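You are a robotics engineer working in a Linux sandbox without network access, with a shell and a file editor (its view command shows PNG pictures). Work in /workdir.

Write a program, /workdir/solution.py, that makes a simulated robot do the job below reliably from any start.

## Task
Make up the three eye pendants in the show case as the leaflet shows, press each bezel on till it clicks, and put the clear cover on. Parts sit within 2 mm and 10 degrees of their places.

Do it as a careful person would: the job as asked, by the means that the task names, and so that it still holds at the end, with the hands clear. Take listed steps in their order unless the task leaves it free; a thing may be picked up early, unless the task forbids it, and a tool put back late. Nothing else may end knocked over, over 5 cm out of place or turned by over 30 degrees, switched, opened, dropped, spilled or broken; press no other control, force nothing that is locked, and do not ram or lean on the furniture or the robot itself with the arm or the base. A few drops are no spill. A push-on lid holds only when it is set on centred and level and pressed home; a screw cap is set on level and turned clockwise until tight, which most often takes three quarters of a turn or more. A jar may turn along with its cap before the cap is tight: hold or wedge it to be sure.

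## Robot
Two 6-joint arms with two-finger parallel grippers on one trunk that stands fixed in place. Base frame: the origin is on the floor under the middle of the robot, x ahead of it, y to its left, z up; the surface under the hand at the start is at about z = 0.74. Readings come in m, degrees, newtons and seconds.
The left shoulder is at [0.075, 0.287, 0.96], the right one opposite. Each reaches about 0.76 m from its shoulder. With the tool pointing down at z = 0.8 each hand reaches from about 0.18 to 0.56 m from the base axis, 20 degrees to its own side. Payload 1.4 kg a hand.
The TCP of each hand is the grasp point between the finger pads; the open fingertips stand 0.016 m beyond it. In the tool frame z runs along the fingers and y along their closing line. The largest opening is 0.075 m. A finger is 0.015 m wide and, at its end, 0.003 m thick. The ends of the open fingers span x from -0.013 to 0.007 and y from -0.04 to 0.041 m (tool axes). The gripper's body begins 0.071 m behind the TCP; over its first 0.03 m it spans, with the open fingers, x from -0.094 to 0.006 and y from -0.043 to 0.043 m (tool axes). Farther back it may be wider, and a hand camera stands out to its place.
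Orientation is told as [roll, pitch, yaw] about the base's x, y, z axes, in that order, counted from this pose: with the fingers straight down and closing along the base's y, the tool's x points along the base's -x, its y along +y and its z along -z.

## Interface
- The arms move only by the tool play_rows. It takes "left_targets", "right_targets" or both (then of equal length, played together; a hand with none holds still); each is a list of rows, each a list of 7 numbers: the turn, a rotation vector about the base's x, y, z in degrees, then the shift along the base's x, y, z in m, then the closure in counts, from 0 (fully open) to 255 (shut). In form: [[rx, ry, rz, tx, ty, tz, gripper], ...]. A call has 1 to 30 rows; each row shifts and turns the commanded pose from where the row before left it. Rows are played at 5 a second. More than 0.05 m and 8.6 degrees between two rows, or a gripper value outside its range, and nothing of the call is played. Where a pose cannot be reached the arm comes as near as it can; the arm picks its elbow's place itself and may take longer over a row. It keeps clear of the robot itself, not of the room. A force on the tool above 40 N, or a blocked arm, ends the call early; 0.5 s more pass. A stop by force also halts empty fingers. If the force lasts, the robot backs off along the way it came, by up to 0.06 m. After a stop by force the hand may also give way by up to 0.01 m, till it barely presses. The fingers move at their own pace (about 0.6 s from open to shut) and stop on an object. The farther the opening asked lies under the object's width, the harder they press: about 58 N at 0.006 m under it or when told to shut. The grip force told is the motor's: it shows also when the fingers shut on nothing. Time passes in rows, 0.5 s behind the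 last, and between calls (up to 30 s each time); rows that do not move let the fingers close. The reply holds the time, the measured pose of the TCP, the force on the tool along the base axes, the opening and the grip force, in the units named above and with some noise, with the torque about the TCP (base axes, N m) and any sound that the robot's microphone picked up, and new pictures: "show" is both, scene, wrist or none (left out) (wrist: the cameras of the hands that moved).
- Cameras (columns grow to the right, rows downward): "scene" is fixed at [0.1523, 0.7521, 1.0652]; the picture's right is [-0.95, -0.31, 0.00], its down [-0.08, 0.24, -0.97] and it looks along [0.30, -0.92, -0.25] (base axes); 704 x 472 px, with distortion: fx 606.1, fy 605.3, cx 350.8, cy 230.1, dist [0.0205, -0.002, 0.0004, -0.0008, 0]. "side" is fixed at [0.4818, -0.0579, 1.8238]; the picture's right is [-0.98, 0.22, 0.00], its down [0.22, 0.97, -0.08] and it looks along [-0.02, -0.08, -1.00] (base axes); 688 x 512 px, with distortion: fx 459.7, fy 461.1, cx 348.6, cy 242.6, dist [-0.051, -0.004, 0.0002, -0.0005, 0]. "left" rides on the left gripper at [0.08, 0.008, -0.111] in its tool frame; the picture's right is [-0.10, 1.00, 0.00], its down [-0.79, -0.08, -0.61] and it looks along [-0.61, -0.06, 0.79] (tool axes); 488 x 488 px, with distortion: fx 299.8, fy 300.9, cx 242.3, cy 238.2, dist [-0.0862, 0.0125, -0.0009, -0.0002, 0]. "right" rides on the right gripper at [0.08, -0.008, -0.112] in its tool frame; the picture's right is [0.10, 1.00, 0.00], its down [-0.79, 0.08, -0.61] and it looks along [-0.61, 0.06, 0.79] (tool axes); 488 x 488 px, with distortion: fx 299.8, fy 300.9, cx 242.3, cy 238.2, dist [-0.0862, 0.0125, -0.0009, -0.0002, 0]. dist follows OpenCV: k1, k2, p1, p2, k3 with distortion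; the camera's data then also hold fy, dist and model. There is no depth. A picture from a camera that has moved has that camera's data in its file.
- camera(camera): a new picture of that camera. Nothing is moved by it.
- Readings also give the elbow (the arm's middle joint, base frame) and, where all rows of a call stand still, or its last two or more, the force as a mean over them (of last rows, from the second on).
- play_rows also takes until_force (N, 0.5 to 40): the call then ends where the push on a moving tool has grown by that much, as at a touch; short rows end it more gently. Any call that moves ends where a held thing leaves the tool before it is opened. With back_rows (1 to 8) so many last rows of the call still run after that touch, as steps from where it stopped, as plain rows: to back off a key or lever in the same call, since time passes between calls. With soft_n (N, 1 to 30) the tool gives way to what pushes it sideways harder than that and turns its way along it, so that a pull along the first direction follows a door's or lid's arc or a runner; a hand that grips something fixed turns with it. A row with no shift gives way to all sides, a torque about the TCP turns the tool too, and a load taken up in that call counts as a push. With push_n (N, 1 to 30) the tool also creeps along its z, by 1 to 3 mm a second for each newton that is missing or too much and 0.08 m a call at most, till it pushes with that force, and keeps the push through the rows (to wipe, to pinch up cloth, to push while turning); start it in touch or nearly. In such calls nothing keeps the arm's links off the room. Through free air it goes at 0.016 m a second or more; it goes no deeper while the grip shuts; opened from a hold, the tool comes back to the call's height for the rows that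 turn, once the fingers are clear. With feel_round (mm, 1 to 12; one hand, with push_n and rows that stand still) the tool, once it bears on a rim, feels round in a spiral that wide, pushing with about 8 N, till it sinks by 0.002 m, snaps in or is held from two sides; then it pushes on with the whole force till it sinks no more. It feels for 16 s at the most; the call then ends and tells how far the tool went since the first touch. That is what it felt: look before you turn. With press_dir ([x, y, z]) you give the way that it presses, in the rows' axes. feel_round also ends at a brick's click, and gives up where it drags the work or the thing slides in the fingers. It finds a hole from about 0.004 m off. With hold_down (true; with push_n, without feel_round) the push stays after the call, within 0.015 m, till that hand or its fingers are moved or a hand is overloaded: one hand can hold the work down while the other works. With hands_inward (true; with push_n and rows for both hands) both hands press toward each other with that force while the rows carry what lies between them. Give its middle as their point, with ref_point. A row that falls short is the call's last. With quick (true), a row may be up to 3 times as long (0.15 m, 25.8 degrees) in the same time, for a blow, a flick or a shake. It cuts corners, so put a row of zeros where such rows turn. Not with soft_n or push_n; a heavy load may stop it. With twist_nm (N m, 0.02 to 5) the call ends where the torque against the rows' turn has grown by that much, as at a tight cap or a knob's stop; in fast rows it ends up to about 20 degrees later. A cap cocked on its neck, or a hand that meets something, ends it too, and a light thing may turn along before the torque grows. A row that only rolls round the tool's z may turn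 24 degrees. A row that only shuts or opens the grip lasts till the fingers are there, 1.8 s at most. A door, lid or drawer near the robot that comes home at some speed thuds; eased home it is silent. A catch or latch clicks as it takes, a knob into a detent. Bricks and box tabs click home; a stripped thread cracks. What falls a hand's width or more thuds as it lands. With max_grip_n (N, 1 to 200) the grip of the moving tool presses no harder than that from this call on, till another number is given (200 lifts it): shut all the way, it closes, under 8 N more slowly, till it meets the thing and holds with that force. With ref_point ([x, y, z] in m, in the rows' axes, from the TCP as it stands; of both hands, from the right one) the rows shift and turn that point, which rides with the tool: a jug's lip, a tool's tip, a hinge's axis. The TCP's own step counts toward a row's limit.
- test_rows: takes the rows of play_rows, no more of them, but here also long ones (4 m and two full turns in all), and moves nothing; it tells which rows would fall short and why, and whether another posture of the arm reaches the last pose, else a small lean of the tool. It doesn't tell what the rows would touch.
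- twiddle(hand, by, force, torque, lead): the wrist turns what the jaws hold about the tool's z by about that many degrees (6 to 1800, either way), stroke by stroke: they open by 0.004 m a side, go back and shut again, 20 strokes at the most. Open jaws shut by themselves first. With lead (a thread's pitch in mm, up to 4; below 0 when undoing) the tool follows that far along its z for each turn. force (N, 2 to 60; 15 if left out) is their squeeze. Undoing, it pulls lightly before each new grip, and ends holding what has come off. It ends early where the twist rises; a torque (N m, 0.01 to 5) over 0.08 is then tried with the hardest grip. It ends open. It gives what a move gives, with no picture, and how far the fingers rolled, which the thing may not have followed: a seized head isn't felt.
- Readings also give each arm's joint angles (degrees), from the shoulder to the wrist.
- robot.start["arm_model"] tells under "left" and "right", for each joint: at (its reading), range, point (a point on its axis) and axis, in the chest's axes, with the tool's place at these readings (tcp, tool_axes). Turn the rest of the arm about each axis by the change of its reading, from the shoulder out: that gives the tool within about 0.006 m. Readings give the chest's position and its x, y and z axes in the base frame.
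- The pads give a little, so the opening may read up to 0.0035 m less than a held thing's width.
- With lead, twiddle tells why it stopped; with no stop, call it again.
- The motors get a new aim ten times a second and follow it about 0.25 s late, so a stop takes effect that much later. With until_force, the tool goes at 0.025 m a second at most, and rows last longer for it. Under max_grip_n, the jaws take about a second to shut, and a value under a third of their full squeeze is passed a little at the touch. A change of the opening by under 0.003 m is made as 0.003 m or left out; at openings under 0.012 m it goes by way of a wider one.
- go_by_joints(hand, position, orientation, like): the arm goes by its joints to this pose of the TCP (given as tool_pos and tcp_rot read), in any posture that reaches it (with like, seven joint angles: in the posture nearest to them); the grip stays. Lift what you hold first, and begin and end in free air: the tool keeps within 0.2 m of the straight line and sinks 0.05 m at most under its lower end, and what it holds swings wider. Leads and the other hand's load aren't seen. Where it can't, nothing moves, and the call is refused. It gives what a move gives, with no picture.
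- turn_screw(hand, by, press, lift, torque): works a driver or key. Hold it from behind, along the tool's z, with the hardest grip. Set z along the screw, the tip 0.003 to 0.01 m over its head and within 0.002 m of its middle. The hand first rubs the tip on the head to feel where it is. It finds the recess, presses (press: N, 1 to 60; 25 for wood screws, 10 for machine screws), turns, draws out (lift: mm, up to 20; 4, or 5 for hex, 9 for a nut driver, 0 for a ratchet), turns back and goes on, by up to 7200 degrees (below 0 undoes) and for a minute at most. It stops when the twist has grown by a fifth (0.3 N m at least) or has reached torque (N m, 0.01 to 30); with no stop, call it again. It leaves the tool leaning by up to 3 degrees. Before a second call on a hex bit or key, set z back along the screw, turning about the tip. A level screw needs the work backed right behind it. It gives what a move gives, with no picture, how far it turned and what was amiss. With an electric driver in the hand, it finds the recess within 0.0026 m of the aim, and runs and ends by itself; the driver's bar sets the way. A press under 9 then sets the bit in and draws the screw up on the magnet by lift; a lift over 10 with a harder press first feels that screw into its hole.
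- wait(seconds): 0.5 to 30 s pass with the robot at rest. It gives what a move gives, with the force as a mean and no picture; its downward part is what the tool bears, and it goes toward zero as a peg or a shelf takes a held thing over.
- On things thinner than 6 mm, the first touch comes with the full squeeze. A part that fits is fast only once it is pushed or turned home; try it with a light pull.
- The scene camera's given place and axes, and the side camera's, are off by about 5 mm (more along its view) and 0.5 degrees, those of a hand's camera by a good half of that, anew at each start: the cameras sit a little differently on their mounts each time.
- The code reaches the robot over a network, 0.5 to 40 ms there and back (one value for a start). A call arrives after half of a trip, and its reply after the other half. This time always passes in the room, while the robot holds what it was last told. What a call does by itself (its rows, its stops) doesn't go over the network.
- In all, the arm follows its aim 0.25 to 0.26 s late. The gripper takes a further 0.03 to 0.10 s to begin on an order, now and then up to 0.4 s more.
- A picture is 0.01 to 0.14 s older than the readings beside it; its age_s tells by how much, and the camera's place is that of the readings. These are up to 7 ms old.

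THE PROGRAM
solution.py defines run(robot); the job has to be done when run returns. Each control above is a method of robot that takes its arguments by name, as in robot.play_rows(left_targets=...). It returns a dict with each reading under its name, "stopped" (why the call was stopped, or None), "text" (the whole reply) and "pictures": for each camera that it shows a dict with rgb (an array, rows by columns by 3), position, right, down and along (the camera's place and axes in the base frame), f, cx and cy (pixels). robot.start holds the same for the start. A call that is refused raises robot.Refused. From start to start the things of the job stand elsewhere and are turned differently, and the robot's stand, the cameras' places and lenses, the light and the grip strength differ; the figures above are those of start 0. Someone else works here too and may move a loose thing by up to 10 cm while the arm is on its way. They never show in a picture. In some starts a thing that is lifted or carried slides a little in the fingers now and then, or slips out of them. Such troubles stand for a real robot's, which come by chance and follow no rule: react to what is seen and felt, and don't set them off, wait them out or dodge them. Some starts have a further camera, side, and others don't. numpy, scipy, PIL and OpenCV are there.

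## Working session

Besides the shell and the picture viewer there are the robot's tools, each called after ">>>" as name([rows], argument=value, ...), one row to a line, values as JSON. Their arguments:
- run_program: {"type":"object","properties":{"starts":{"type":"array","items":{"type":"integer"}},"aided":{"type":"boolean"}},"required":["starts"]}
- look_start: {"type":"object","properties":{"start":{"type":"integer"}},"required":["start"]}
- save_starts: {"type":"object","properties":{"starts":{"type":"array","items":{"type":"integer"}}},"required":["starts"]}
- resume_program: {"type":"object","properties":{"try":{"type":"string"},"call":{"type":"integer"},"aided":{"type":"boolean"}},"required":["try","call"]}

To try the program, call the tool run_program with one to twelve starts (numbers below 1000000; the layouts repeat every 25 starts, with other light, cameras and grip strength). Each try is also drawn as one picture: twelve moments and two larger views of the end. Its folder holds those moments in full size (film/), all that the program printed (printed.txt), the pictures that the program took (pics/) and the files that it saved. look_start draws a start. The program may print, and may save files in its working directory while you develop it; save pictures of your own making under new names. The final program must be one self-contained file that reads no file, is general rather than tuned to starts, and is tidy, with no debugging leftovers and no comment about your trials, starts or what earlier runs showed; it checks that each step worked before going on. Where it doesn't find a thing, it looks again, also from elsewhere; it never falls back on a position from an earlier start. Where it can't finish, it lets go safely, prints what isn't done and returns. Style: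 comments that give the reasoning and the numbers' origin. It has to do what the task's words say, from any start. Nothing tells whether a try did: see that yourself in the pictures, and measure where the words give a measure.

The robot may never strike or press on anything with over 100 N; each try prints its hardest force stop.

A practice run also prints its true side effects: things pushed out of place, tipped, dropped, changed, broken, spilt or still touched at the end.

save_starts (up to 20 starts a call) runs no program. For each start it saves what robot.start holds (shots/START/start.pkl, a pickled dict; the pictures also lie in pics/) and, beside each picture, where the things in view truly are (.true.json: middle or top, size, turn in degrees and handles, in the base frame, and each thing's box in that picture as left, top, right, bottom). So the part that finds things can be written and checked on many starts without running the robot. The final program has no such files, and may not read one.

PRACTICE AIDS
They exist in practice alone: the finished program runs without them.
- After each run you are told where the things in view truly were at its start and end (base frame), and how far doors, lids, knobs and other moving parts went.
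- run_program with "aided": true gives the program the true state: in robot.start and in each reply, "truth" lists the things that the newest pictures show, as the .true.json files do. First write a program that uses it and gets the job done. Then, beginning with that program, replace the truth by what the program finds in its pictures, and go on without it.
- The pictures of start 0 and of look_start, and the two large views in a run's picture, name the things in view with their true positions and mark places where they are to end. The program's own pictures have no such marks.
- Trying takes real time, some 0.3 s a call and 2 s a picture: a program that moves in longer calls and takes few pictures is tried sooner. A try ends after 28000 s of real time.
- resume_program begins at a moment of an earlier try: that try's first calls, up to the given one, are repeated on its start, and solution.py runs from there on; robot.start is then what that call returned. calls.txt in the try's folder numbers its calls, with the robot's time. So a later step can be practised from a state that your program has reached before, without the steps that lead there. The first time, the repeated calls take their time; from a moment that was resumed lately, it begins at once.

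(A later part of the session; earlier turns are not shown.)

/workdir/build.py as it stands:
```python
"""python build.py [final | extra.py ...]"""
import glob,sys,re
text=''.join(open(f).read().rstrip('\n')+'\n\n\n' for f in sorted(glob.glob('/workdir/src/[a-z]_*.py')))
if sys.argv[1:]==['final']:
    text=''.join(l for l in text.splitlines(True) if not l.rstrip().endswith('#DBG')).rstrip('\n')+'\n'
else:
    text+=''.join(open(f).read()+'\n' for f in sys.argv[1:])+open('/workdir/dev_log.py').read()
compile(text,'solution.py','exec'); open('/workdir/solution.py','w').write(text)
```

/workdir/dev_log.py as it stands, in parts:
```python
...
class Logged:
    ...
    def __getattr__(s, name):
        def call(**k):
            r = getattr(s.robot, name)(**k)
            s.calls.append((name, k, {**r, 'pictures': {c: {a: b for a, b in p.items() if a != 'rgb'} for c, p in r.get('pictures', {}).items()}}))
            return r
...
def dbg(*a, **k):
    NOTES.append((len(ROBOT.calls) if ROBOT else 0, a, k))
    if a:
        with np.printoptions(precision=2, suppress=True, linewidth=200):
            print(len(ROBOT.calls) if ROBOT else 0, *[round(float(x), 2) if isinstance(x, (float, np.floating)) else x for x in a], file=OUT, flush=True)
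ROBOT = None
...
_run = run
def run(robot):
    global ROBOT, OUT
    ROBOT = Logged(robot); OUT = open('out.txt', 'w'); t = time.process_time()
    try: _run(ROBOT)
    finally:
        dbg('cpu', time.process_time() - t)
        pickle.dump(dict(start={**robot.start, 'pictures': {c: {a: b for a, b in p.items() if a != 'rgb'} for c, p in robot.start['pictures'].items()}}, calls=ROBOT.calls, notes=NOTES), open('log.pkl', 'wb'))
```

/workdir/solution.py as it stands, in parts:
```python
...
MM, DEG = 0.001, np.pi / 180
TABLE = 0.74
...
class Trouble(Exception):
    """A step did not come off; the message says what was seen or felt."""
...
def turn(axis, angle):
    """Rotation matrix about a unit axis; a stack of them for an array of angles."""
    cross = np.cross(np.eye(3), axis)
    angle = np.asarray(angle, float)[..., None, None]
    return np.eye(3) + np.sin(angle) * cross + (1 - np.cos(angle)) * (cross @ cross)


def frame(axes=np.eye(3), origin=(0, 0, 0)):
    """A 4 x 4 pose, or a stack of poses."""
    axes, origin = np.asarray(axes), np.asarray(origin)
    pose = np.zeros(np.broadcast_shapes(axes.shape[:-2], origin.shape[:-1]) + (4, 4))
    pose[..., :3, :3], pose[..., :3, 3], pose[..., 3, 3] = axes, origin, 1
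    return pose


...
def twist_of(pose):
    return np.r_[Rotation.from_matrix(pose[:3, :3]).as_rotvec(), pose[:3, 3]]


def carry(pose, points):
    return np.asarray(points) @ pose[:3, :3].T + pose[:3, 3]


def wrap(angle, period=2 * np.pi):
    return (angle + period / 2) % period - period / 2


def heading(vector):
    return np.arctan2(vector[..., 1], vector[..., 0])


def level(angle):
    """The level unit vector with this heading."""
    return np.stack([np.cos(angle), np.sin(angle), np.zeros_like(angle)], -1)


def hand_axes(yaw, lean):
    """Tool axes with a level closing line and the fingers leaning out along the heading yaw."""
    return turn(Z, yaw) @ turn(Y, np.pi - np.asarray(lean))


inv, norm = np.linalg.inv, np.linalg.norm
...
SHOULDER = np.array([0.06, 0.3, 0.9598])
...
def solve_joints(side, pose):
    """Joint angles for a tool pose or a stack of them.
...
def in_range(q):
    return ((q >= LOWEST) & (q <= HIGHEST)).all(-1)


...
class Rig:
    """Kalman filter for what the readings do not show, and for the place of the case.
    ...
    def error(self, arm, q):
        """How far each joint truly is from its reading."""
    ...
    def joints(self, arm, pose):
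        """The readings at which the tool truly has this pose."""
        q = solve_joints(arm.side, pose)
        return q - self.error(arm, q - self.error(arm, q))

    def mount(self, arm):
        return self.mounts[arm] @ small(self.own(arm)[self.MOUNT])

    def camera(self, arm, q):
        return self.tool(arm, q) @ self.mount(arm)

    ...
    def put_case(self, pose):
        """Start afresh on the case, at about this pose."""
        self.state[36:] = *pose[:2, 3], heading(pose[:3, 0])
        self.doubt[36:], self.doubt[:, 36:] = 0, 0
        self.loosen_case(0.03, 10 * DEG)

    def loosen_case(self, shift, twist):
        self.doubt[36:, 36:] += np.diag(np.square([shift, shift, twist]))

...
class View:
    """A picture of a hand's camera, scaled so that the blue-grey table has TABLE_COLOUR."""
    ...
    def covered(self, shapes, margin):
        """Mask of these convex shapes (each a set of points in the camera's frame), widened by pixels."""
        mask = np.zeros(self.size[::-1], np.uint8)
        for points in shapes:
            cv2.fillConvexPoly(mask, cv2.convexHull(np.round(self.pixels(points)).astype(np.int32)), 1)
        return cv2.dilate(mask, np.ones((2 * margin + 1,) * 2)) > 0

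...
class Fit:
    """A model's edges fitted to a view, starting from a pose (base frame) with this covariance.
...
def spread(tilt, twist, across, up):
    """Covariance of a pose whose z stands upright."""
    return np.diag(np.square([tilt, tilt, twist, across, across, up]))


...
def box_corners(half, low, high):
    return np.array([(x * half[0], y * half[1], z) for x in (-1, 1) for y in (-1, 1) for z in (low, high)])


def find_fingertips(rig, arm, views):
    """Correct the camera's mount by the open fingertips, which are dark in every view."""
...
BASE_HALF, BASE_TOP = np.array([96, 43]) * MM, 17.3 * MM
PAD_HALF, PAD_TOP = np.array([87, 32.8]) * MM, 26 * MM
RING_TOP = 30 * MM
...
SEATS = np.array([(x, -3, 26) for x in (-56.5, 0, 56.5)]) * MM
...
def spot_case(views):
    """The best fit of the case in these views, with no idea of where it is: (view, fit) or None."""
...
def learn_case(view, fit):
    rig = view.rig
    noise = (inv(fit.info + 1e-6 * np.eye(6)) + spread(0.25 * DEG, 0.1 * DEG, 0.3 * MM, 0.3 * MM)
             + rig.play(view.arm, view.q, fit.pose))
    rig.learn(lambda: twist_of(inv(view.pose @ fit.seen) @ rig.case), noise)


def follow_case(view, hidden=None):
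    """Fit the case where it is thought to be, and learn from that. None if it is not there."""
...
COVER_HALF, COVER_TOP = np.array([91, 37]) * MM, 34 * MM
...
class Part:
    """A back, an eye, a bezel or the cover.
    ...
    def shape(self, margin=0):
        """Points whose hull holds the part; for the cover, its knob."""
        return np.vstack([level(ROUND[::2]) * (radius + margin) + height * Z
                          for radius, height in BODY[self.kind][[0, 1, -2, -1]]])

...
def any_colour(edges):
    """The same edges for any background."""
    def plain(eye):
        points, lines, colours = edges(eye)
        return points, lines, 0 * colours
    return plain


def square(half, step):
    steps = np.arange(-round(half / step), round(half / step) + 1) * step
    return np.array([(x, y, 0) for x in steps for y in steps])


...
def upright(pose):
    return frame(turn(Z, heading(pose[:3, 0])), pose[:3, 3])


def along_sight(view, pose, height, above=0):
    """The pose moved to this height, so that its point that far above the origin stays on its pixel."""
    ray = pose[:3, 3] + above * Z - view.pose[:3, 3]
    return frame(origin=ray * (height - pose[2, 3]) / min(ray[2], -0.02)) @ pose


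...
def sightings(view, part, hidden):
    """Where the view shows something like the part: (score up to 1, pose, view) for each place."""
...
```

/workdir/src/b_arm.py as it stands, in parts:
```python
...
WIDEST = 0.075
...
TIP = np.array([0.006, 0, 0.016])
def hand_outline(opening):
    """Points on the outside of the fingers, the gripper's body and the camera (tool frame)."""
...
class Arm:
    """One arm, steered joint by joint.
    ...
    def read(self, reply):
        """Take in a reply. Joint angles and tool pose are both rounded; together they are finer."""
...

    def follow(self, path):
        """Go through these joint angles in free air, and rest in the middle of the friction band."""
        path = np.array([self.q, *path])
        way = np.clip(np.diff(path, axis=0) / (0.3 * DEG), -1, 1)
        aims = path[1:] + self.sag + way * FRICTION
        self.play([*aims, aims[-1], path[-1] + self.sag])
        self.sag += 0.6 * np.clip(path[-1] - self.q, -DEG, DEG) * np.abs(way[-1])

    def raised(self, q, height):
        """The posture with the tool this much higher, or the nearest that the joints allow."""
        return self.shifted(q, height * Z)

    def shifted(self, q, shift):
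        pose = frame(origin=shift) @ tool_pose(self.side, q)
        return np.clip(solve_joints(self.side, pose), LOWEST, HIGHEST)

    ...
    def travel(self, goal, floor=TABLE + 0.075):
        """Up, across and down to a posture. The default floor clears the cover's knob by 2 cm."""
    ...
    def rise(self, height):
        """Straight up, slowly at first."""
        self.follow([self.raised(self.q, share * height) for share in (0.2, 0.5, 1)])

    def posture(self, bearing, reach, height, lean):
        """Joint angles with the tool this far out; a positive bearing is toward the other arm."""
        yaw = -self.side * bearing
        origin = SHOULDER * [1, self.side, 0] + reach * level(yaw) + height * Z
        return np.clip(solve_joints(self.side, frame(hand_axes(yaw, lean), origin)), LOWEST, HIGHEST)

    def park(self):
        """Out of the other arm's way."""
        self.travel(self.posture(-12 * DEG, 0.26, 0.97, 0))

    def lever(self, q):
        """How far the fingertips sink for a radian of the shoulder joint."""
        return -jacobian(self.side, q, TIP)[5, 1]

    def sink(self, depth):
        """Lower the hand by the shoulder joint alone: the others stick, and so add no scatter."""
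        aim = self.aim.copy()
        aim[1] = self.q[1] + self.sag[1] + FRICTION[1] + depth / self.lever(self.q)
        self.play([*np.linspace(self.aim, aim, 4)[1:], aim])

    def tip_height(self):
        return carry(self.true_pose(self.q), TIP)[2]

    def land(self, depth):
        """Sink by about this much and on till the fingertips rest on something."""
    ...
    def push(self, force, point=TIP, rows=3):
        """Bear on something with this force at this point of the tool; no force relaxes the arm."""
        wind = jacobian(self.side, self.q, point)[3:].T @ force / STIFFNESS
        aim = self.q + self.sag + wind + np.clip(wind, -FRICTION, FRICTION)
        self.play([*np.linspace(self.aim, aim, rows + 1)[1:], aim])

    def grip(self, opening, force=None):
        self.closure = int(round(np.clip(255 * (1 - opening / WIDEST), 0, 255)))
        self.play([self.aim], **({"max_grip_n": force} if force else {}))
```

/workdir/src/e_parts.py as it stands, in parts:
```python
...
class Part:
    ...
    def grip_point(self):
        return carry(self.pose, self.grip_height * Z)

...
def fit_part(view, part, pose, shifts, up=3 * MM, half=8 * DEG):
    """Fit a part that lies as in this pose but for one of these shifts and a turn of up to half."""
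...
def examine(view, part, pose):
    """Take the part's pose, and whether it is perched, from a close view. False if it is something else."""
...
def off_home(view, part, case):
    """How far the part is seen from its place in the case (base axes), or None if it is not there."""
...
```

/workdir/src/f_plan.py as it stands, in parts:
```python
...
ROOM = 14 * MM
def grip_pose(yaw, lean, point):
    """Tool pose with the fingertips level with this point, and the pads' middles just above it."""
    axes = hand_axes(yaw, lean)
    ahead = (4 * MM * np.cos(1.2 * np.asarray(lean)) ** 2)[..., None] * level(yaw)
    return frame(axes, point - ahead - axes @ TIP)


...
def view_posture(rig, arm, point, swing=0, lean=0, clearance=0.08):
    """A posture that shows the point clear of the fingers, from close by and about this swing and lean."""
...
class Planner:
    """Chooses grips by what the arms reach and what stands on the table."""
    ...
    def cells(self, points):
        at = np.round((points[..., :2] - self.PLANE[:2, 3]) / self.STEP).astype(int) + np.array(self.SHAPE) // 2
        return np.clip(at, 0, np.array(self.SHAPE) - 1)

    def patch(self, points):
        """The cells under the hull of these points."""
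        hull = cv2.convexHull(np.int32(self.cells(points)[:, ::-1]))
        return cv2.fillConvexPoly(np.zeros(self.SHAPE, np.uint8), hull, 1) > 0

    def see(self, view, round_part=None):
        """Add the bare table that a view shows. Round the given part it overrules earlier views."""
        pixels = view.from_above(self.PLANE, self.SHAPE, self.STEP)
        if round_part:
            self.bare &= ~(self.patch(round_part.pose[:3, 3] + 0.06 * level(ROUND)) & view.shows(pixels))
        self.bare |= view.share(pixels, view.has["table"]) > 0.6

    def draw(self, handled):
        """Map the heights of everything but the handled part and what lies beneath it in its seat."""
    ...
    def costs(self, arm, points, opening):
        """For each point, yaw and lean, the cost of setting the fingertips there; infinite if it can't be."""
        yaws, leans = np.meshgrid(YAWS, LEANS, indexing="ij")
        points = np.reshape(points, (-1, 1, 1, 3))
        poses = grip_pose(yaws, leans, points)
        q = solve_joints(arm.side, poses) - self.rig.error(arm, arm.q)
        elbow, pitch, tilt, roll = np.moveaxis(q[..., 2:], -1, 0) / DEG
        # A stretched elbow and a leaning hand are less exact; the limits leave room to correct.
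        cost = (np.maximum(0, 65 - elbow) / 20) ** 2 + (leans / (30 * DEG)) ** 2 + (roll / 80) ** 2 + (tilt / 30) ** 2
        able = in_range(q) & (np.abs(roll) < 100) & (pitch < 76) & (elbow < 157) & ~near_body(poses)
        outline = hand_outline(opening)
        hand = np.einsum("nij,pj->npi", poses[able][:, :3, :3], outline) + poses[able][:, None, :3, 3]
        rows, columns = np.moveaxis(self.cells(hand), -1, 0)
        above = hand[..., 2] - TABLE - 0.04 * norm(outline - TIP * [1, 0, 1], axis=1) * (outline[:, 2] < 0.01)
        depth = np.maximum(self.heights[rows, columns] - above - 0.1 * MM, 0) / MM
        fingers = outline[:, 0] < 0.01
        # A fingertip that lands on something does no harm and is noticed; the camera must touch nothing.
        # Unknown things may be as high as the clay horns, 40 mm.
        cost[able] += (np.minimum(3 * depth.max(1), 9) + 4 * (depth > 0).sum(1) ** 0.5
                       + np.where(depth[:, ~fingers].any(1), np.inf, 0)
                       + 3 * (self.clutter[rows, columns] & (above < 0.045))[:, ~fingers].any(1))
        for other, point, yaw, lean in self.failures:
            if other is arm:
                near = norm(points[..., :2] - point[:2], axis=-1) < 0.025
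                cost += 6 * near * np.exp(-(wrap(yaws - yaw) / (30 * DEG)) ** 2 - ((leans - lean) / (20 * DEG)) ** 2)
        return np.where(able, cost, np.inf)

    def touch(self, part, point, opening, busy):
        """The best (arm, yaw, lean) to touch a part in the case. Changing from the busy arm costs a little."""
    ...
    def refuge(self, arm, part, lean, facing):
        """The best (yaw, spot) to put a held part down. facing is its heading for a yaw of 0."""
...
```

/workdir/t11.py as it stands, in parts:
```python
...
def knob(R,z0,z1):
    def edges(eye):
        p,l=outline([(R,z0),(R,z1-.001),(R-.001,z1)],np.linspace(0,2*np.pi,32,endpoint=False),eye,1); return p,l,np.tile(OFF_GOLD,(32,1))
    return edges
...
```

```bash
cd /workdir
cat >> src/f_plan.py <<'E'

    def stretch(self, part):
        """For a part beyond every grip: (arm, tool pose, pull) to draw it nearer with the shut fingers.

        Rolled on its side the hand can lean much farther before its camera meets the table.
        """
        self.draw(part)
        arm = min(self.arms, key=lambda arm: norm(part.pose[:3, 3] - SHOULDER * [1, arm.side, 1]))
        out = heading(part.pose[:3, 3] - SHOULDER * [1, arm.side, 1])
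        pulls = -0.075 * level(out + np.array([0, 20, -20, 40, -40]) * DEG)
        track = part.shape(4 * MM) + part.pose[:3, 3]
        pull = min(pulls, key=lambda pull: (self.heights[self.patch(np.vstack([track, track + pull]))] > 0).sum() // 20)
        swings, leans, rolls = [grid.ravel() * DEG for grid in np.meshgrid(
            np.arange(-20, 21, 10), np.arange(20, 66, 2.5), np.arange(-90, 91, 15))]
        axes = hand_axes(out + swings, leans) @ turn(Z, rolls)
        top = part.pose[:3, 3] + (COVER_TOP if part.kind == "cover" else 6 * MM) * Z
        # On a bezel or an eye the tips hook in a little beyond the middle; on the cover they stay short of the knob.
        poses = frame(axes, top + level(out) * (-0.02 if part.kind == "cover" else 3 * MM) - axes @ (TIP[2] * Z))
        outline = np.vstack([hand_outline(0), box_corners((0.05, 0.043), -0.101, -0.071) - 0.044 * X])
        outline = outline[outline[:, 2] < -0.015]
        clearance = np.inf
        for share in (0, 0.5, 1):
            hand = np.einsum("nij,pj->npi", axes, outline) + poses[:, None, :3, 3] + share * pull
            rows, columns = np.moveaxis(self.cells(hand), -1, 0)
            clearance = np.minimum(clearance, (hand[..., 2] - TABLE - self.heights[rows, columns]).min(1))
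        q = solve_joints(arm.side, poses) - self.rig.error(arm, arm.q)
        merit = np.minimum(clearance, 0.02) / MM + np.minimum(q[:, 2] / DEG, 45) - np.abs(rolls) / DEG / 30
        merit[~in_range(q) | (clearance < 3 * MM)] = -np.inf
        if not np.isfinite(merit.max()):
            raise Trouble(f"the {part.name} is out of reach")
        dbg("   stretch", *(np.array([swings, leans, rolls])[:, merit.argmax()] / DEG), clearance[merit.argmax()] * 1e3, q[merit.argmax()] / DEG)  #DBG
        return arm, poses[merit.argmax()], pull
E
python - <<'E'
s=open('/workdir/src/b_arm.py').read()
s=s.replace('''    def follow(self, path):
        """Go through these joint angles in free air, and rest in the middle of the friction band."""''','''    def follow(self, path, free=True):
        """Go through these joint angles, and rest in the middle of the friction band."""''')
s=s.replace('''        self.sag += 0.6 * np.clip(path[-1] - self.q, -DEG, DEG) * np.abs(way[-1])''','''        if free:
            self.sag += 0.6 * np.clip(path[-1] - self.q, -DEG, DEG) * np.abs(way[-1])''')
open('/workdir/src/b_arm.py','w').write(s)
E
cat > src/g_job.py <<'E'
# ---------------------------------------------------------------- the job

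# The leaflet: with the rings' gaps away from the reader, from left to right.
LEAFLET = {"back": ("gold", "silver", "black"), "eye": ("green", "blue", "orange"),
           "bezel": ("gold", "silver", "black")}
# Height of a held part's underside when it, or the fingers beside it, come to rest over its place.
LANDING = {"back": RING_TOP, "eye": 34.5 * MM, "bezel": 31.5 * MM, "cover": BASE_TOP}
# How far off a part may land: well within what was seen to slip into place once it is let go.
LEEWAY = {"back": 1.3 * MM, "eye": 1.0 * MM, "bezel": 1.8 * MM, "cover": 1.3 * MM}
# Postures (bearing, reach, height, lean) from which one hand camera sees its half of the table.
SWEEP = [(-12, 0.30, 0.97, 0), (-12, 0.46, 0.96, 12), (-10, 0.54, 0.94, 28),
         (24, 0.54, 0.94, 28), (28, 0.46, 0.96, 12), (32, 0.31, 0.97, -8)]


def lifted(pose, height):
    return frame(origin=height * Z) @ pose


class Job:
    def __init__(self, robot):
        self.robot = robot
        self.arms = [Arm(robot, name) for name in ("left", "right")]
        self.rig = Rig(robot, self.arms)
        self.parts = [Part(kind, colour, seat) for kind, colours in LEAFLET.items()
                      for colour, seat in zip(colours, SEATS)] + [Part("cover", "gold")]
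        self.planner = Planner(self.rig, self.arms, self.parts)
        self.arm = None             # the arm at work; the other is parked
        self.held = None            # pose in the tool's frame of the part in hand
        self.trying = None          # (arm, point, yaw, lean) of the grip under way
        self.refuted = []           # (part, place) where a close look did not bear a sighting out
        self.sweeps = 0
        self.case_known = False
        self.pressed = set()

    # -------- looking

    def use(self, arm):
        if self.arm not in (None, arm):
            self.arm.park()
        self.arm = arm

    def look(self):
        view = View(self.rig, self.arm, self.robot.camera(camera=self.arm.name)["pictures"][self.arm.name])
        dbg(rig=self.rig.state.copy(), contents=list(self.rig.contents))  #DBG
        self.planner.see(view)
        return view

    def look_at(self, point, **options):
        self.arm.travel(view_posture(self.rig, self.arm, point, **options))
        return self.look()

    def nearest_arm(self, point):
        """The arm for a look at this point; the busy one, unless the other is much nearer."""
        return min(self.arms, key=lambda arm: max(0.5, norm((point - SHOULDER * [1, arm.side, 1])[:2]))
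                   - 0.03 * (arm is self.arm))

    def sweep(self):
        """Pictures of the whole table, each time from somewhere else."""
        turn_by, views = (0, 14, -14)[self.sweeps % 3], []
        self.sweeps += 1
        for arm in sorted(self.arms, key=lambda arm: arm is not self.arm):
            self.use(arm)
            arm.grip(WIDEST)
            for bearing, reach, height, lean in SWEEP:
                arm.travel(arm.posture((bearing + turn_by) * DEG, reach, height, lean * DEG))
                views.append(self.look())
        return views

    def find_case(self, views=None):
        for _ in range(3):
            found = spot_case(views or self.sweep())
            if found:
                self.rig.put_case(found[1].pose)
                learn_case(*found)
                self.case_known = True
                return
            views = None
        raise Trouble("the show case is nowhere to be seen")

    def see_case(self, point=(0, 0, PAD_TOP), **options):
        """A close view of this point of the case, and the case's pose as that view has it."""
        for _ in range(3):
            if not self.case_known:
                self.find_case()
            place = carry(self.rig.case, point)
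            view = self.look_at(place, **options)
            fit = follow_case(view)
            if fit and norm(carry(self.rig.case, point) - place) < 0.025:
                return view, view.pose @ fit.seen
            if not fit:
                self.case_known = bool(follow_case(self.look_at(place, clearance=0.17)))
        raise Trouble("the show case does not show clearly")

    def survey(self):
        """Learn the arms' errors from their fingertips and from the case, and find the parts."""
        for arm in self.arms:
            arm.park()
        views = self.sweep()
        for arm in self.arms:
            find_fingertips(self.rig, arm, [view for view in views if view.arm is arm])
        self.find_case(views)
        for _ in self.arms:
            # The first look is from high up, as the arm may be centimetres off till then.
            self.see_case(clearance=0.14)
            for swing in (-50 * DEG, 50 * DEG):
                self.see_case(swing=swing, lean=20 * DEG)
            self.see_case()
            if _ is self.arms[0]:
                self.use(self.arms[1 - self.arms.index(self.arm)])
        # The first map was drawn with the errors still in it.
        self.planner.bare[:] = False
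        for view in views:
            self.planner.see(view)
        self.identify(views)

    def identify(self, views):
        """Give each loose part its best sighting. One that falls on a better one of another part counts less."""
        loose = [part for part in self.parts if not part.seated]
        found = sorted(([score, part, pose] for view in views for part in loose for score, pose in sightings(view, part)
                        if not any(other is part and norm((pose[:3, 3] - place)[:2]) < 0.025
                                   for other, place in self.refuted)), key=lambda entry: entry[0])
        for part in loose:
            part.pose, part.perched = None, False
        while found and found[-1][0] > 0.22:
            score, part, part.pose = found.pop()
            dbg(" found", part.name, score, part.pose[:3, 3] * 1e3)  #DBG
            found = sorted(([score * (0.6 if norm((pose - part.pose)[:2, 3]) < 0.025 else 1), other, pose]
                            for score, other, pose in found if other is not part), key=lambda entry: entry[0])

    def locate(self, part):
        """Take a close look at a loose part. If it is not where it was, look round for it."""
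        for _ in range(4):
            if part.pose is None:
                self.identify(self.sweep())
                self.refuted = self.refuted[-3:]
                continue
            self.use(self.nearest_arm(part.pose[:3, 3]))
            self.arm.grip(WIDEST)
            for swing in (0, 45 * DEG, -45 * DEG):
                place = part.grip_point
                view = self.look_at(place, swing=swing)
                seen = sorted(sightings(view, part), key=lambda entry: -entry[0])[:2]
                before = part.pose
                if any(score > 0.2 and examine(view, part, pose) for score, pose in seen):
                    if norm((part.grip_point - place)[:2]) < 0.05:
                        self.planner.see(view, part)
                        return
                else:
                    part.pose, part.perched = before, False
                    if swing and not seen:
                        break
            self.refuted.append((part, part.pose[:3, 3]))
            part.pose = None
        raise Trouble(f"the {part.name} is nowhere to be seen")

    # -------- handling

    def miss(self, goal, points, q=None):
        """How far these points of the tool are from where they are in the goal pose (base axes)."""
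        return carry(self.rig.tool(self.arm, q), points) - carry(goal, points)

    def aim(self, goal, leeway, points=TIP[None], gap=9 * MM):
        """Stop where the shoulder joint alone will bring the tool down on the goal; gives the height left.

        Friction scatters the end of each move by about 1 mm, so it is repeated till it comes out well.
        """
        arm = self.arm
        q = self.rig.joints(arm, goal)
        q[1] -= gap / arm.lever(q)
        arm.follow(np.linspace(arm.q, q, 5)[1:])
        for retry in range(6):
            if retry:
                arm.follow([arm.raised(q, 0.012), arm.raised(q, 0.006), q])
            height = self.miss(goal, points)[:, 2].mean()
            off = self.miss(goal, points, arm.q + np.eye(6)[1] * height / arm.lever(arm.q))
            dbg("    aim", retry, off[:, :2].ravel() * 1e3, height * 1e3)  #DBG
            if norm(off[:, :2], axis=1).max() < leeway * (1 + 0.1 * retry):
                break
        return height

    def track(self, part, reach):
        """Look again at a part below the hand."""
        view = self.look()
        fit = fit_part(view, part, part.pose, square(reach, 1.2 * MM))
        dbg("   track", fit.share, fit.lug, (fit.pose - part.pose)[:3, 3] * 1e3, part=part.name, pose=fit.pose, stage="track")  #DBG
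        if fit.share < (0.35 if part.perched else 0.5):
            raise Trouble(f"the {part.name} is not where it was")
        part.pose = fit.pose
        return view

    def straddle(self, part, yaw, lean):
        """Bring the open fingers down on either side of the part.

        Only a picture taken down there tells truly where the part is between them.
        """
        arm = self.arm
        arm.grip(2 * part.radius + ROOM)
        arm.travel(self.rig.joints(arm, lifted(grip_pose(yaw, lean, part.grip_point), 0.04)))
        self.track(part, 0.02)
        for retry in range(4):
            if retry:
                arm.rise(0.018)
            gap = self.aim(grip_pose(yaw, lean, part.grip_point), 2 * MM, gap=14 * MM)
            if part.perched:
                arm.sink(gap)
            else:
                arm.land(gap)
            view = self.track(part, 0.009)
            above = arm.tip_height() - part.grip_point[2]
            if not part.perched and abs(above) > 4.5 * MM and not retry:
                continue
            if not part.perched and abs(above) <= 4.5 * MM:
                # Fingertips and part stand on the same surface, which is surer than the part's apparent size.
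                pose = along_sight(view, part.pose, part.pose[2, 3] + above, part.height - 4 * MM)
                part.pose = fit_part(view, part, pose, square(MM, 0.5 * MM), up=0.2 * MM).pose
            off = turn(Z, -yaw) @ self.miss(grip_pose(yaw, lean, part.grip_point), TIP)
            dbg("   straddle", off * 1e3, above * 1e3, (arm.tip_height() - TABLE) * 1e3, arm.force)  #DBG
            if above > (4 if part.perched else 4.5) * MM and retry:
                raise Trouble(f"a finger has landed on something beside the {part.name}")
            part.perched |= above < -4.5 * MM
            if abs(off[0]) < (2.5 if part.kind == "eye" else 3.5) * MM and abs(off[1]) < 4 * MM and -6 * MM < off[2] < 4 * MM:
                return
        raise Trouble(f"the fingers do not come down round the {part.name}")

    def holds(self, part):
        """The pads give by about 1.3 mm. A tilted part may be caught short of its full width."""
        short = 2 * part.radius - 1.3 * MM - self.arm.opening
        return self.arm.closure == 255 and -1.5 * MM < short < (4 if part.perched else 1.5) * MM

    def pick(self, part, yaw, lean):
        arm, rig = self.arm, self.rig
        self.trying = arm, part.grip_point, yaw, lean
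        self.straddle(part, yaw, lean)
        held = inv(rig.tool(arm)) @ part.pose
        if not part.perched:
            rig.touch(arm, TABLE + part.grip_height)
        arm.grip(0, 25)
        dbg("   gripped", arm.opening * 1e3, arm.squeeze)  #DBG
        if not self.holds(part):
            raise Trouble(f"the jaws shut to {arm.opening / MM:.0f} mm, which is not the {part.name}")
        held[:3, 3] -= carry(held, (part.height - 4 * MM) * Z)[1] * Y       # the jaws centre it
        self.held = held
        arm.rise(0.04)
        if not part.perched:
            view, pose = self.look(), rig.tool(arm) @ held
            shifts = np.outer(np.arange(-6, 6.1, 0.5) * MM, pose[:3, :3].T @ level(yaw))
            fit = fit_part(view, part, pose, shifts, up=0.2 * MM, half=15 * DEG)
            self.held = inv(rig.tool(arm)) @ fit.pose
            dbg("   in hand", fit.share, fit.lug, twist_of(inv(held) @ self.held) * np.repeat([1 / DEG, 1e3], 3), arm.opening * 1e3, part=part.name, pose=fit.pose, stage="held")  #DBG
            if fit.share < 0.5:
                raise Trouble(f"the {part.name} does not lie level in the jaws")
        if not self.holds(part):
            raise Trouble(f"the {part.name} has slipped")

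    def holding_pose(self, yaw, lean, point):
        """The tool pose that has the held part's underside at this point."""
        axes = hand_axes(yaw, lean)
        return frame(axes, point - axes @ self.held[:3, 3])

    def carry_to(self, part, goal):
        self.arm.travel(self.rig.joints(self.arm, goal), TABLE + 0.07 + part.grip_height)
        if not self.holds(part):
            raise Trouble(f"the {part.name} has slipped")

    def let_go(self, part):
        part.pose, self.held = upright(self.rig.tool(self.arm) @ self.held), None
        self.arm.grip(2 * part.radius + 10 * MM)
        try:
            self.arm.rise(0.03)
        except Trouble:     # a part that drops as the jaws open is reported as a stop
            self.arm.rise(0.03)

    def put_down(self, part, yaw, lean, spot):
        self.trying = self.arm, spot, yaw, lean
        goal = self.holding_pose(yaw, lean, spot)
        self.carry_to(part, lifted(goal, 0.03))
        self.arm.land(self.aim(goal, 5 * MM, gap=14 * MM))
        self.let_go(part)
        part.pose[2, 3], part.perched = TABLE, False

    def seat_pose(self, part, yaw, lean, case):
        """The tool pose, of about this yaw, that has the held part over its place in the case."""
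        point = carry(case, (*part.home[:2, 3], LANDING[part.kind]))
        if part.kind in ("back", "cover"):
            facing = heading((self.holding_pose(yaw, lean, point) @ self.held)[:3, 0])
            yaw += wrap(heading(case[:3, 0]) - facing, np.pi if part.kind == "cover" else 2 * np.pi)
        goal = self.holding_pose(yaw, lean, point)
        if not in_range(self.rig.joints(self.arm, goal)):
            raise Trouble(f"the {part.name}'s place is out of reach with this grip")
        return goal

    def put_in(self, part, yaw, lean):
        """Set the held part down right over its place, and let it drop the last few millimetres."""
        arm, rig = self.arm, self.rig
        self.trying = arm, carry(rig.case, part.home[:3, 3]), yaw, lean
        cover = part.kind == "cover"
        for _ in range(3):
            goal = self.seat_pose(part, yaw, lean, rig.case)
            self.carry_to(part, lifted(goal, 0.05 if cover else 0.035))
            view = self.look()
            pose = rig.tool(arm) @ self.held
            still = Fit(view, any_colour(part.round_edges), pose, spread(DEG, 1e-3, 2 * MM, 0.2 * MM), (4, 2, 1.5))
            dbg("   still", still.share, (inv(pose) @ still.pose)[:3, 3] * 1e3, arm.opening * 1e3, part=part.name, pose=pose, stage="still")  #DBG
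            if norm((still.pose - pose)[:3, 3]) > 1.3 * MM or still.share < 0.3:
                raise Trouble(f"the {part.name} has slid in the jaws")
            view.hand |= view.covered([carry(rig.mount(arm) @ np.eye(4) if False else inv(rig.mount(arm)) @ self.held,
                                             part.shape(9 * MM if part.kind == "back" else 0))], 2)
            rig.loosen_case(MM, 0.3 * DEG)
            fit = follow_case(view)
            if not fit:
                self.case_known = False
                raise Trouble("the case is not where it was")
            before, goal = goal, self.seat_pose(part, yaw, lean, view.pose @ fit.seen)
            if norm((goal - before)[:3, 3]) < 0.015:
                break
        points = carry(self.held, np.outer([-1, 1], X) * COVER_HALF[0] * cover)
        for retry in range(4):
            if retry:
                arm.rise(0.016)
            gap = self.aim(goal, 0.7 * LEEWAY[part.kind], points, 15 * MM if part.kind in ("bezel", "cover") else 8 * MM)
            arm.sink(gap + 2 * MM)
            if self.miss(goal, points)[:, 2].mean() > 1.5 * MM:
                arm.sink(4 * MM)
            off = self.miss(goal, points)
            dbg("   landed", off.ravel() * 1e3, arm.force)  #DBG
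            if norm(off[:, :2], axis=1).max() < LEEWAY[part.kind] * (1 + 0.2 * retry) and off[:, 2].mean() < 3.5 * MM:
                self.let_go(part)
                return
        raise Trouble(f"the {part.name} does not come down in its place")

    def rest_on(self, part, point, opening):
        """Rest the fingertips on this point of a part in the case."""
        arm, yaw, lean = self.planner.touch(part, point, opening, self.arm)
        self.use(arm)
        self.trying = arm, point, yaw, lean
        arm.grip(opening)
        goal = grip_pose(yaw, lean, point + 2 * MM * level(yaw))
        arm.travel(self.rig.joints(arm, lifted(goal, 0.03)))
        arm.sink(self.aim(goal, 1.3 * MM) + 4 * MM)
        dbg("   rests", self.miss(goal, TIP) * 1e3, arm.force, arm.name, yaw / DEG, lean / DEG)  #DBG

    def nudge(self, part, off):
        """A part that has caught on its seat's rim is slid toward the middle till it drops in."""
        way = -off / norm(off)
        top = carry(self.rig.case @ part.home, (8.5 if part.kind == "back" else 12) * MM * Z) + off
        # On an eye the fingertips bear on the dome's far side, where they cannot slip off ahead.
        self.rest_on(part, top - way * (7 * MM if part.kind == "eye" else 0), 0)
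        start = self.rig.tool(self.arm)
        for force in (1, 2, 3, 4):
            self.arm.push(force * way - 3 * Z, rows=2)
            dbg("   drag", force, self.miss(start, TIP) @ way * 1e3)  #DBG
            if self.miss(start, TIP) @ way > norm(off) + 3 * MM:
                break
        self.arm.push(0 * Z)
        self.arm.rise(0.03)

    def draw_nearer(self, part):
        arm, goal, pull = self.planner.stretch(part)
        self.use(arm)
        arm.grip(0, 25)
        before = part.pose
        arm.travel(self.rig.joints(arm, lifted(goal, 0.035)))
        self.track(part, 0.02)
        goal = frame(origin=(part.pose - before)[:3, 3]) @ goal
        arm.land(self.aim(goal, 3 * MM, gap=16 * MM))
        dbg("   hooked", self.miss(goal, TIP) * 1e3, arm.force)  #DBG
        # Aiming 6 mm under the touch makes the soft joints press with 2 to 3 N.
        arm.follow([arm.shifted(arm.q, pull * share - 6 * MM * Z) for share in np.linspace(0.1, 1, 10)], free=False)
        part.pose = frame(origin=0.8 * pull) @ part.pose
        arm.rise(0.04)

    # -------- the steps; each gives True once its aim is reached, and else is called again

    def step_toward(self, part, seat):
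        """One move of a part that has just been looked at. True if it was let go over its seat."""
        move = self.planner.move(part, seat)
        if move is None:
            self.draw_nearer(part)
            return False
        arm, yaw, lean, end_yaw, spot = move
        dbg("  move", part.name, arm.name, yaw / DEG, lean / DEG, end_yaw / DEG, spot, "perched" * part.perched)  #DBG
        self.use(arm)
        self.pick(part, yaw, lean)
        if spot is None:
            self.put_in(part, end_yaw, lean)
        else:
            self.put_down(part, end_yaw, lean, spot)
        return spot is None

    def lay_flat(self, part):
        """An eye that lies on something may hide or pin another part, so it is set aside first."""
        self.locate(part)
        if part.perched:
            self.step_toward(part, None)
            return False
        return True

    def fit_in(self, part):
        if not part.seated:
            if not self.case_known:
                self.see_case()
            self.locate(part)
            if not self.step_toward(part, self.rig.case @ frame(origin=(*part.home[:2, 3], LANDING[part.kind]))):
                return False
            self.mark(part, True)
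        for retry in range(3):
            self.trying = None
            self.arm.grip(WIDEST)
            view, case = self.see_case(part.home[:3, 3] + part.height * Z)
            off = off_home(view, part, case)
            dbg("  check", part.name, None if off is None else off * 1e3, stage="check", part=part.name)  #DBG
            if off is not None and norm(off) < 2 * MM:
                return True
            if off is None or retry == 2 or part.kind not in ("back", "eye"):
                break
            self.nudge(part, off)
        self.mark(part, False)
        part.pose = self.rig.case @ part.home
        raise Trouble(f"the {part.name} has not dropped into its place")

    def mark(self, part, seated):
        part.seated = seated
        self.rig.contents = [carry(other.home, other.shape(2 * MM)) for other in self.parts if other.seated]

    def press(self, part):
        """Press on the bezel on both sides of the eye, harder and harder, till it snaps."""
        snaps = sum(arm.snaps for arm in self.arms)
        if snaps <= len(self.pressed):
            # 31 mm puts the fingertips on the bezel's flat top, clear of the dome.
            self.rest_on(part, carry(self.rig.case @ part.home, part.height * Z), 31 * MM)
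            arm = self.arm
            before = arm.snaps
            for force in range(4, 31, 3):
                # A share away from the shoulder takes load off the wrist, whose motors are the softest.
                arm.push(force * (0.3 * level(arm.q[0]) - Z), rows=2)
                if arm.snaps > before:
                    break
            dbg("   press", force, arm.snaps - before, arm.force)  #DBG
            arm.push(0 * Z)
            arm.rise(0.03)
            if arm.snaps == before:
                raise Trouble(f"the {part.name} has not clicked")
        self.pressed.add(part)
        return True

    def recover(self, part):
        """After a trouble: put down what is still held, and get the hand clear."""
        arm = self.arm
        if self.trying:
            self.planner.failures.append(self.trying)
        arm.push(0 * Z)
        if self.held is not None and arm.opening > part.radius:
            part.perched = True
            tool = self.rig.tool(arm)
            yaw = heading(tool[:3, 1]) - np.pi / 2
            lean = np.arctan2(tool[:3, 2] @ level(yaw), -tool[2, 2])
            end_yaw, spot = self.planner.refuge(arm, part, lean, heading((tool @ self.held)[:3, 0]) - yaw)
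            self.put_down(part, end_yaw, lean, spot)
        elif self.held is not None:
            self.let_go(part)
            part.pose[2, 3], part.perched = TABLE, False
        else:
            if arm.closure == 255 and arm.opening > 5 * MM:
                arm.grip(arm.opening + 8 * MM)
            arm.rise(0.03)

    def persist(self, step, part):
        """Repeat a step till it is done, clearing up after each trouble."""
        troubled = False
        for _ in range(16):
            try:
                if troubled:
                    self.recover(part)
                troubled, self.trying = False, None
                dbg(step.__name__, part.name)  #DBG
                if step(part):
                    return
            except (Trouble, self.robot.Refused) as trouble:
                dbg("TROUBLE", str(trouble)[:200])  #DBG
                troubled, last = True, trouble
        raise Trouble(f"{last if troubled else 'no move brought it there'}")


def run(robot):
    job, part = Job(robot), None
    try:
        job.survey()
        for part in job.parts:
            if part.kind == "eye":
                job.persist(job.lay_flat, part)
        for part in job.parts:
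            job.persist(job.fit_in, part)
            if part.kind == "bezel":
                job.persist(job.press, part)
        print("The three pendants are made up and the cover is on.")
    except (Trouble, robot.Refused) as trouble:
        undone = [part.name for part in job.parts if not part.seated or part.kind == "bezel" and part not in job.pressed]
        print(f"Stopped, because {trouble}. Not done: {', '.join(undone)}.")
    job.arm.park()
E
python - <<'E'
s=open('/workdir/src/g_job.py').read()
s=s.replace('''            view.hand |= view.covered([carry(rig.mount(arm) @ np.eye(4) if False else inv(rig.mount(arm)) @ self.held,
                                             part.shape(9 * MM if part.kind == "back" else 0))], 2)
''','''            shape = part.shape(9 * MM if part.kind == "back" else 0)
            view.hand |= view.covered([carry(inv(rig.mount(arm)) @ self.held, shape)], 2)
''')
open('/workdir/src/g_job.py','w').write(s)
s=open('/workdir/dev_log.py').read()
s=s.replace('''    try: _run(ROBOT)
''','''    try: _run(ROBOT)
    except Exception:
        import traceback; dbg('CRASH', traceback.format_exc()); print('CRASH', traceback.format_exc()[-300:])
''')
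open('/workdir/dev_log.py','w').write(s)
E
python build.py && python -m pyflakes solution.py 2>/dev/null | head; wc -l solution.py
```

```text
1746 solution.py
```

>>> run_program(starts=[9], aided=true)

```text
start 9: the program ran to its end; ended at 93 s after 59 calls; force stops 0; side effects: none; picture: runs/017_start9/film.png
truly, at the start (base frame, m): show case middle [0.377, 0.059, 0.755], turned 103.0 degrees; locket back middle [0.452, -0.114, 0.744], turned 102.0 degrees; locket eye middle [0.372, 0.327, 0.746], turned 29.0 degrees; locket back middle [0.499, -0.23, 0.744], turned 13.0 degrees; locket eye middle [0.381, 0.234, 0.746], turned -145.0 degrees; locket back middle [0.524, -0.013, 0.744], turned -49.0 degrees; locket eye middle [0.529, 0.147, 0.746], turned -50.0 degrees; case cover middle [0.676, 0.368, 0.766], turned 122.0 degrees; snap bezel middle [0.566, -0.189, 0.745], turned 78.0 degrees; snap bezel middle [0.264, -0.02, 0.745], turned 137.0 degrees; snap bezel middle [0.502, -0.347, 0.745], turned -146.0 degrees; drying board middle [0.46, 0.285, 0.747], turned -90.0 degrees
truly, at the end (base frame, m): show case middle [0.377, 0.059, 0.755], turned 103.0 degrees; locket back middle [0.452, -0.114, 0.744], turned 102.0 degrees; locket eye middle [0.372, 0.327, 0.746], turned 29.0 degrees; locket back middle [0.499, -0.23, 0.744], turned 13.0 degrees; locket eye middle [0.381, 0.234, 0.746], turned -145.0 degrees; locket back middle [0.524, -0.013, 0.744], turned -49.0 degrees; locket eye middle [0.529, 0.147, 0.746], turned -50.0 degrees; case cover middle [0.676, 0.368, 0.766], turned 122.0 degrees; snap bezel middle [0.566, -0.189, 0.745], turned 78.0 degrees; snap bezel middle [0.264, -0.02, 0.745], turned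 137.0 degrees; snap bezel middle [0.502, -0.347, 0.745], turned -146.0 degrees; drying board middle [0.46, 0.285, 0.747], turned -90.0 degrees; clay horn middle [0.45, 0.53, 0.76], turned -90.0 degrees; clay horn middle [0.508, 0.53, 0.76], turned -90.0 degrees; leaflet middle [0.811, 0.021, 0.873], turned -93.0 degrees; clay horn middle [0.566, 0.53, 0.76], turned -90.0 degrees
CRASH ep_toward
    dbg("  move", part.name, arm.name, yaw / DEG, lean / DEG, end_yaw / DEG, spot, "perched" * part.perched)  #DBG
                                                                                   ~~~~~~~~~~^~~~~~~~~~~~~~
TypeError: can't multiply sequence by non-int of type 'numpy.bool'
```

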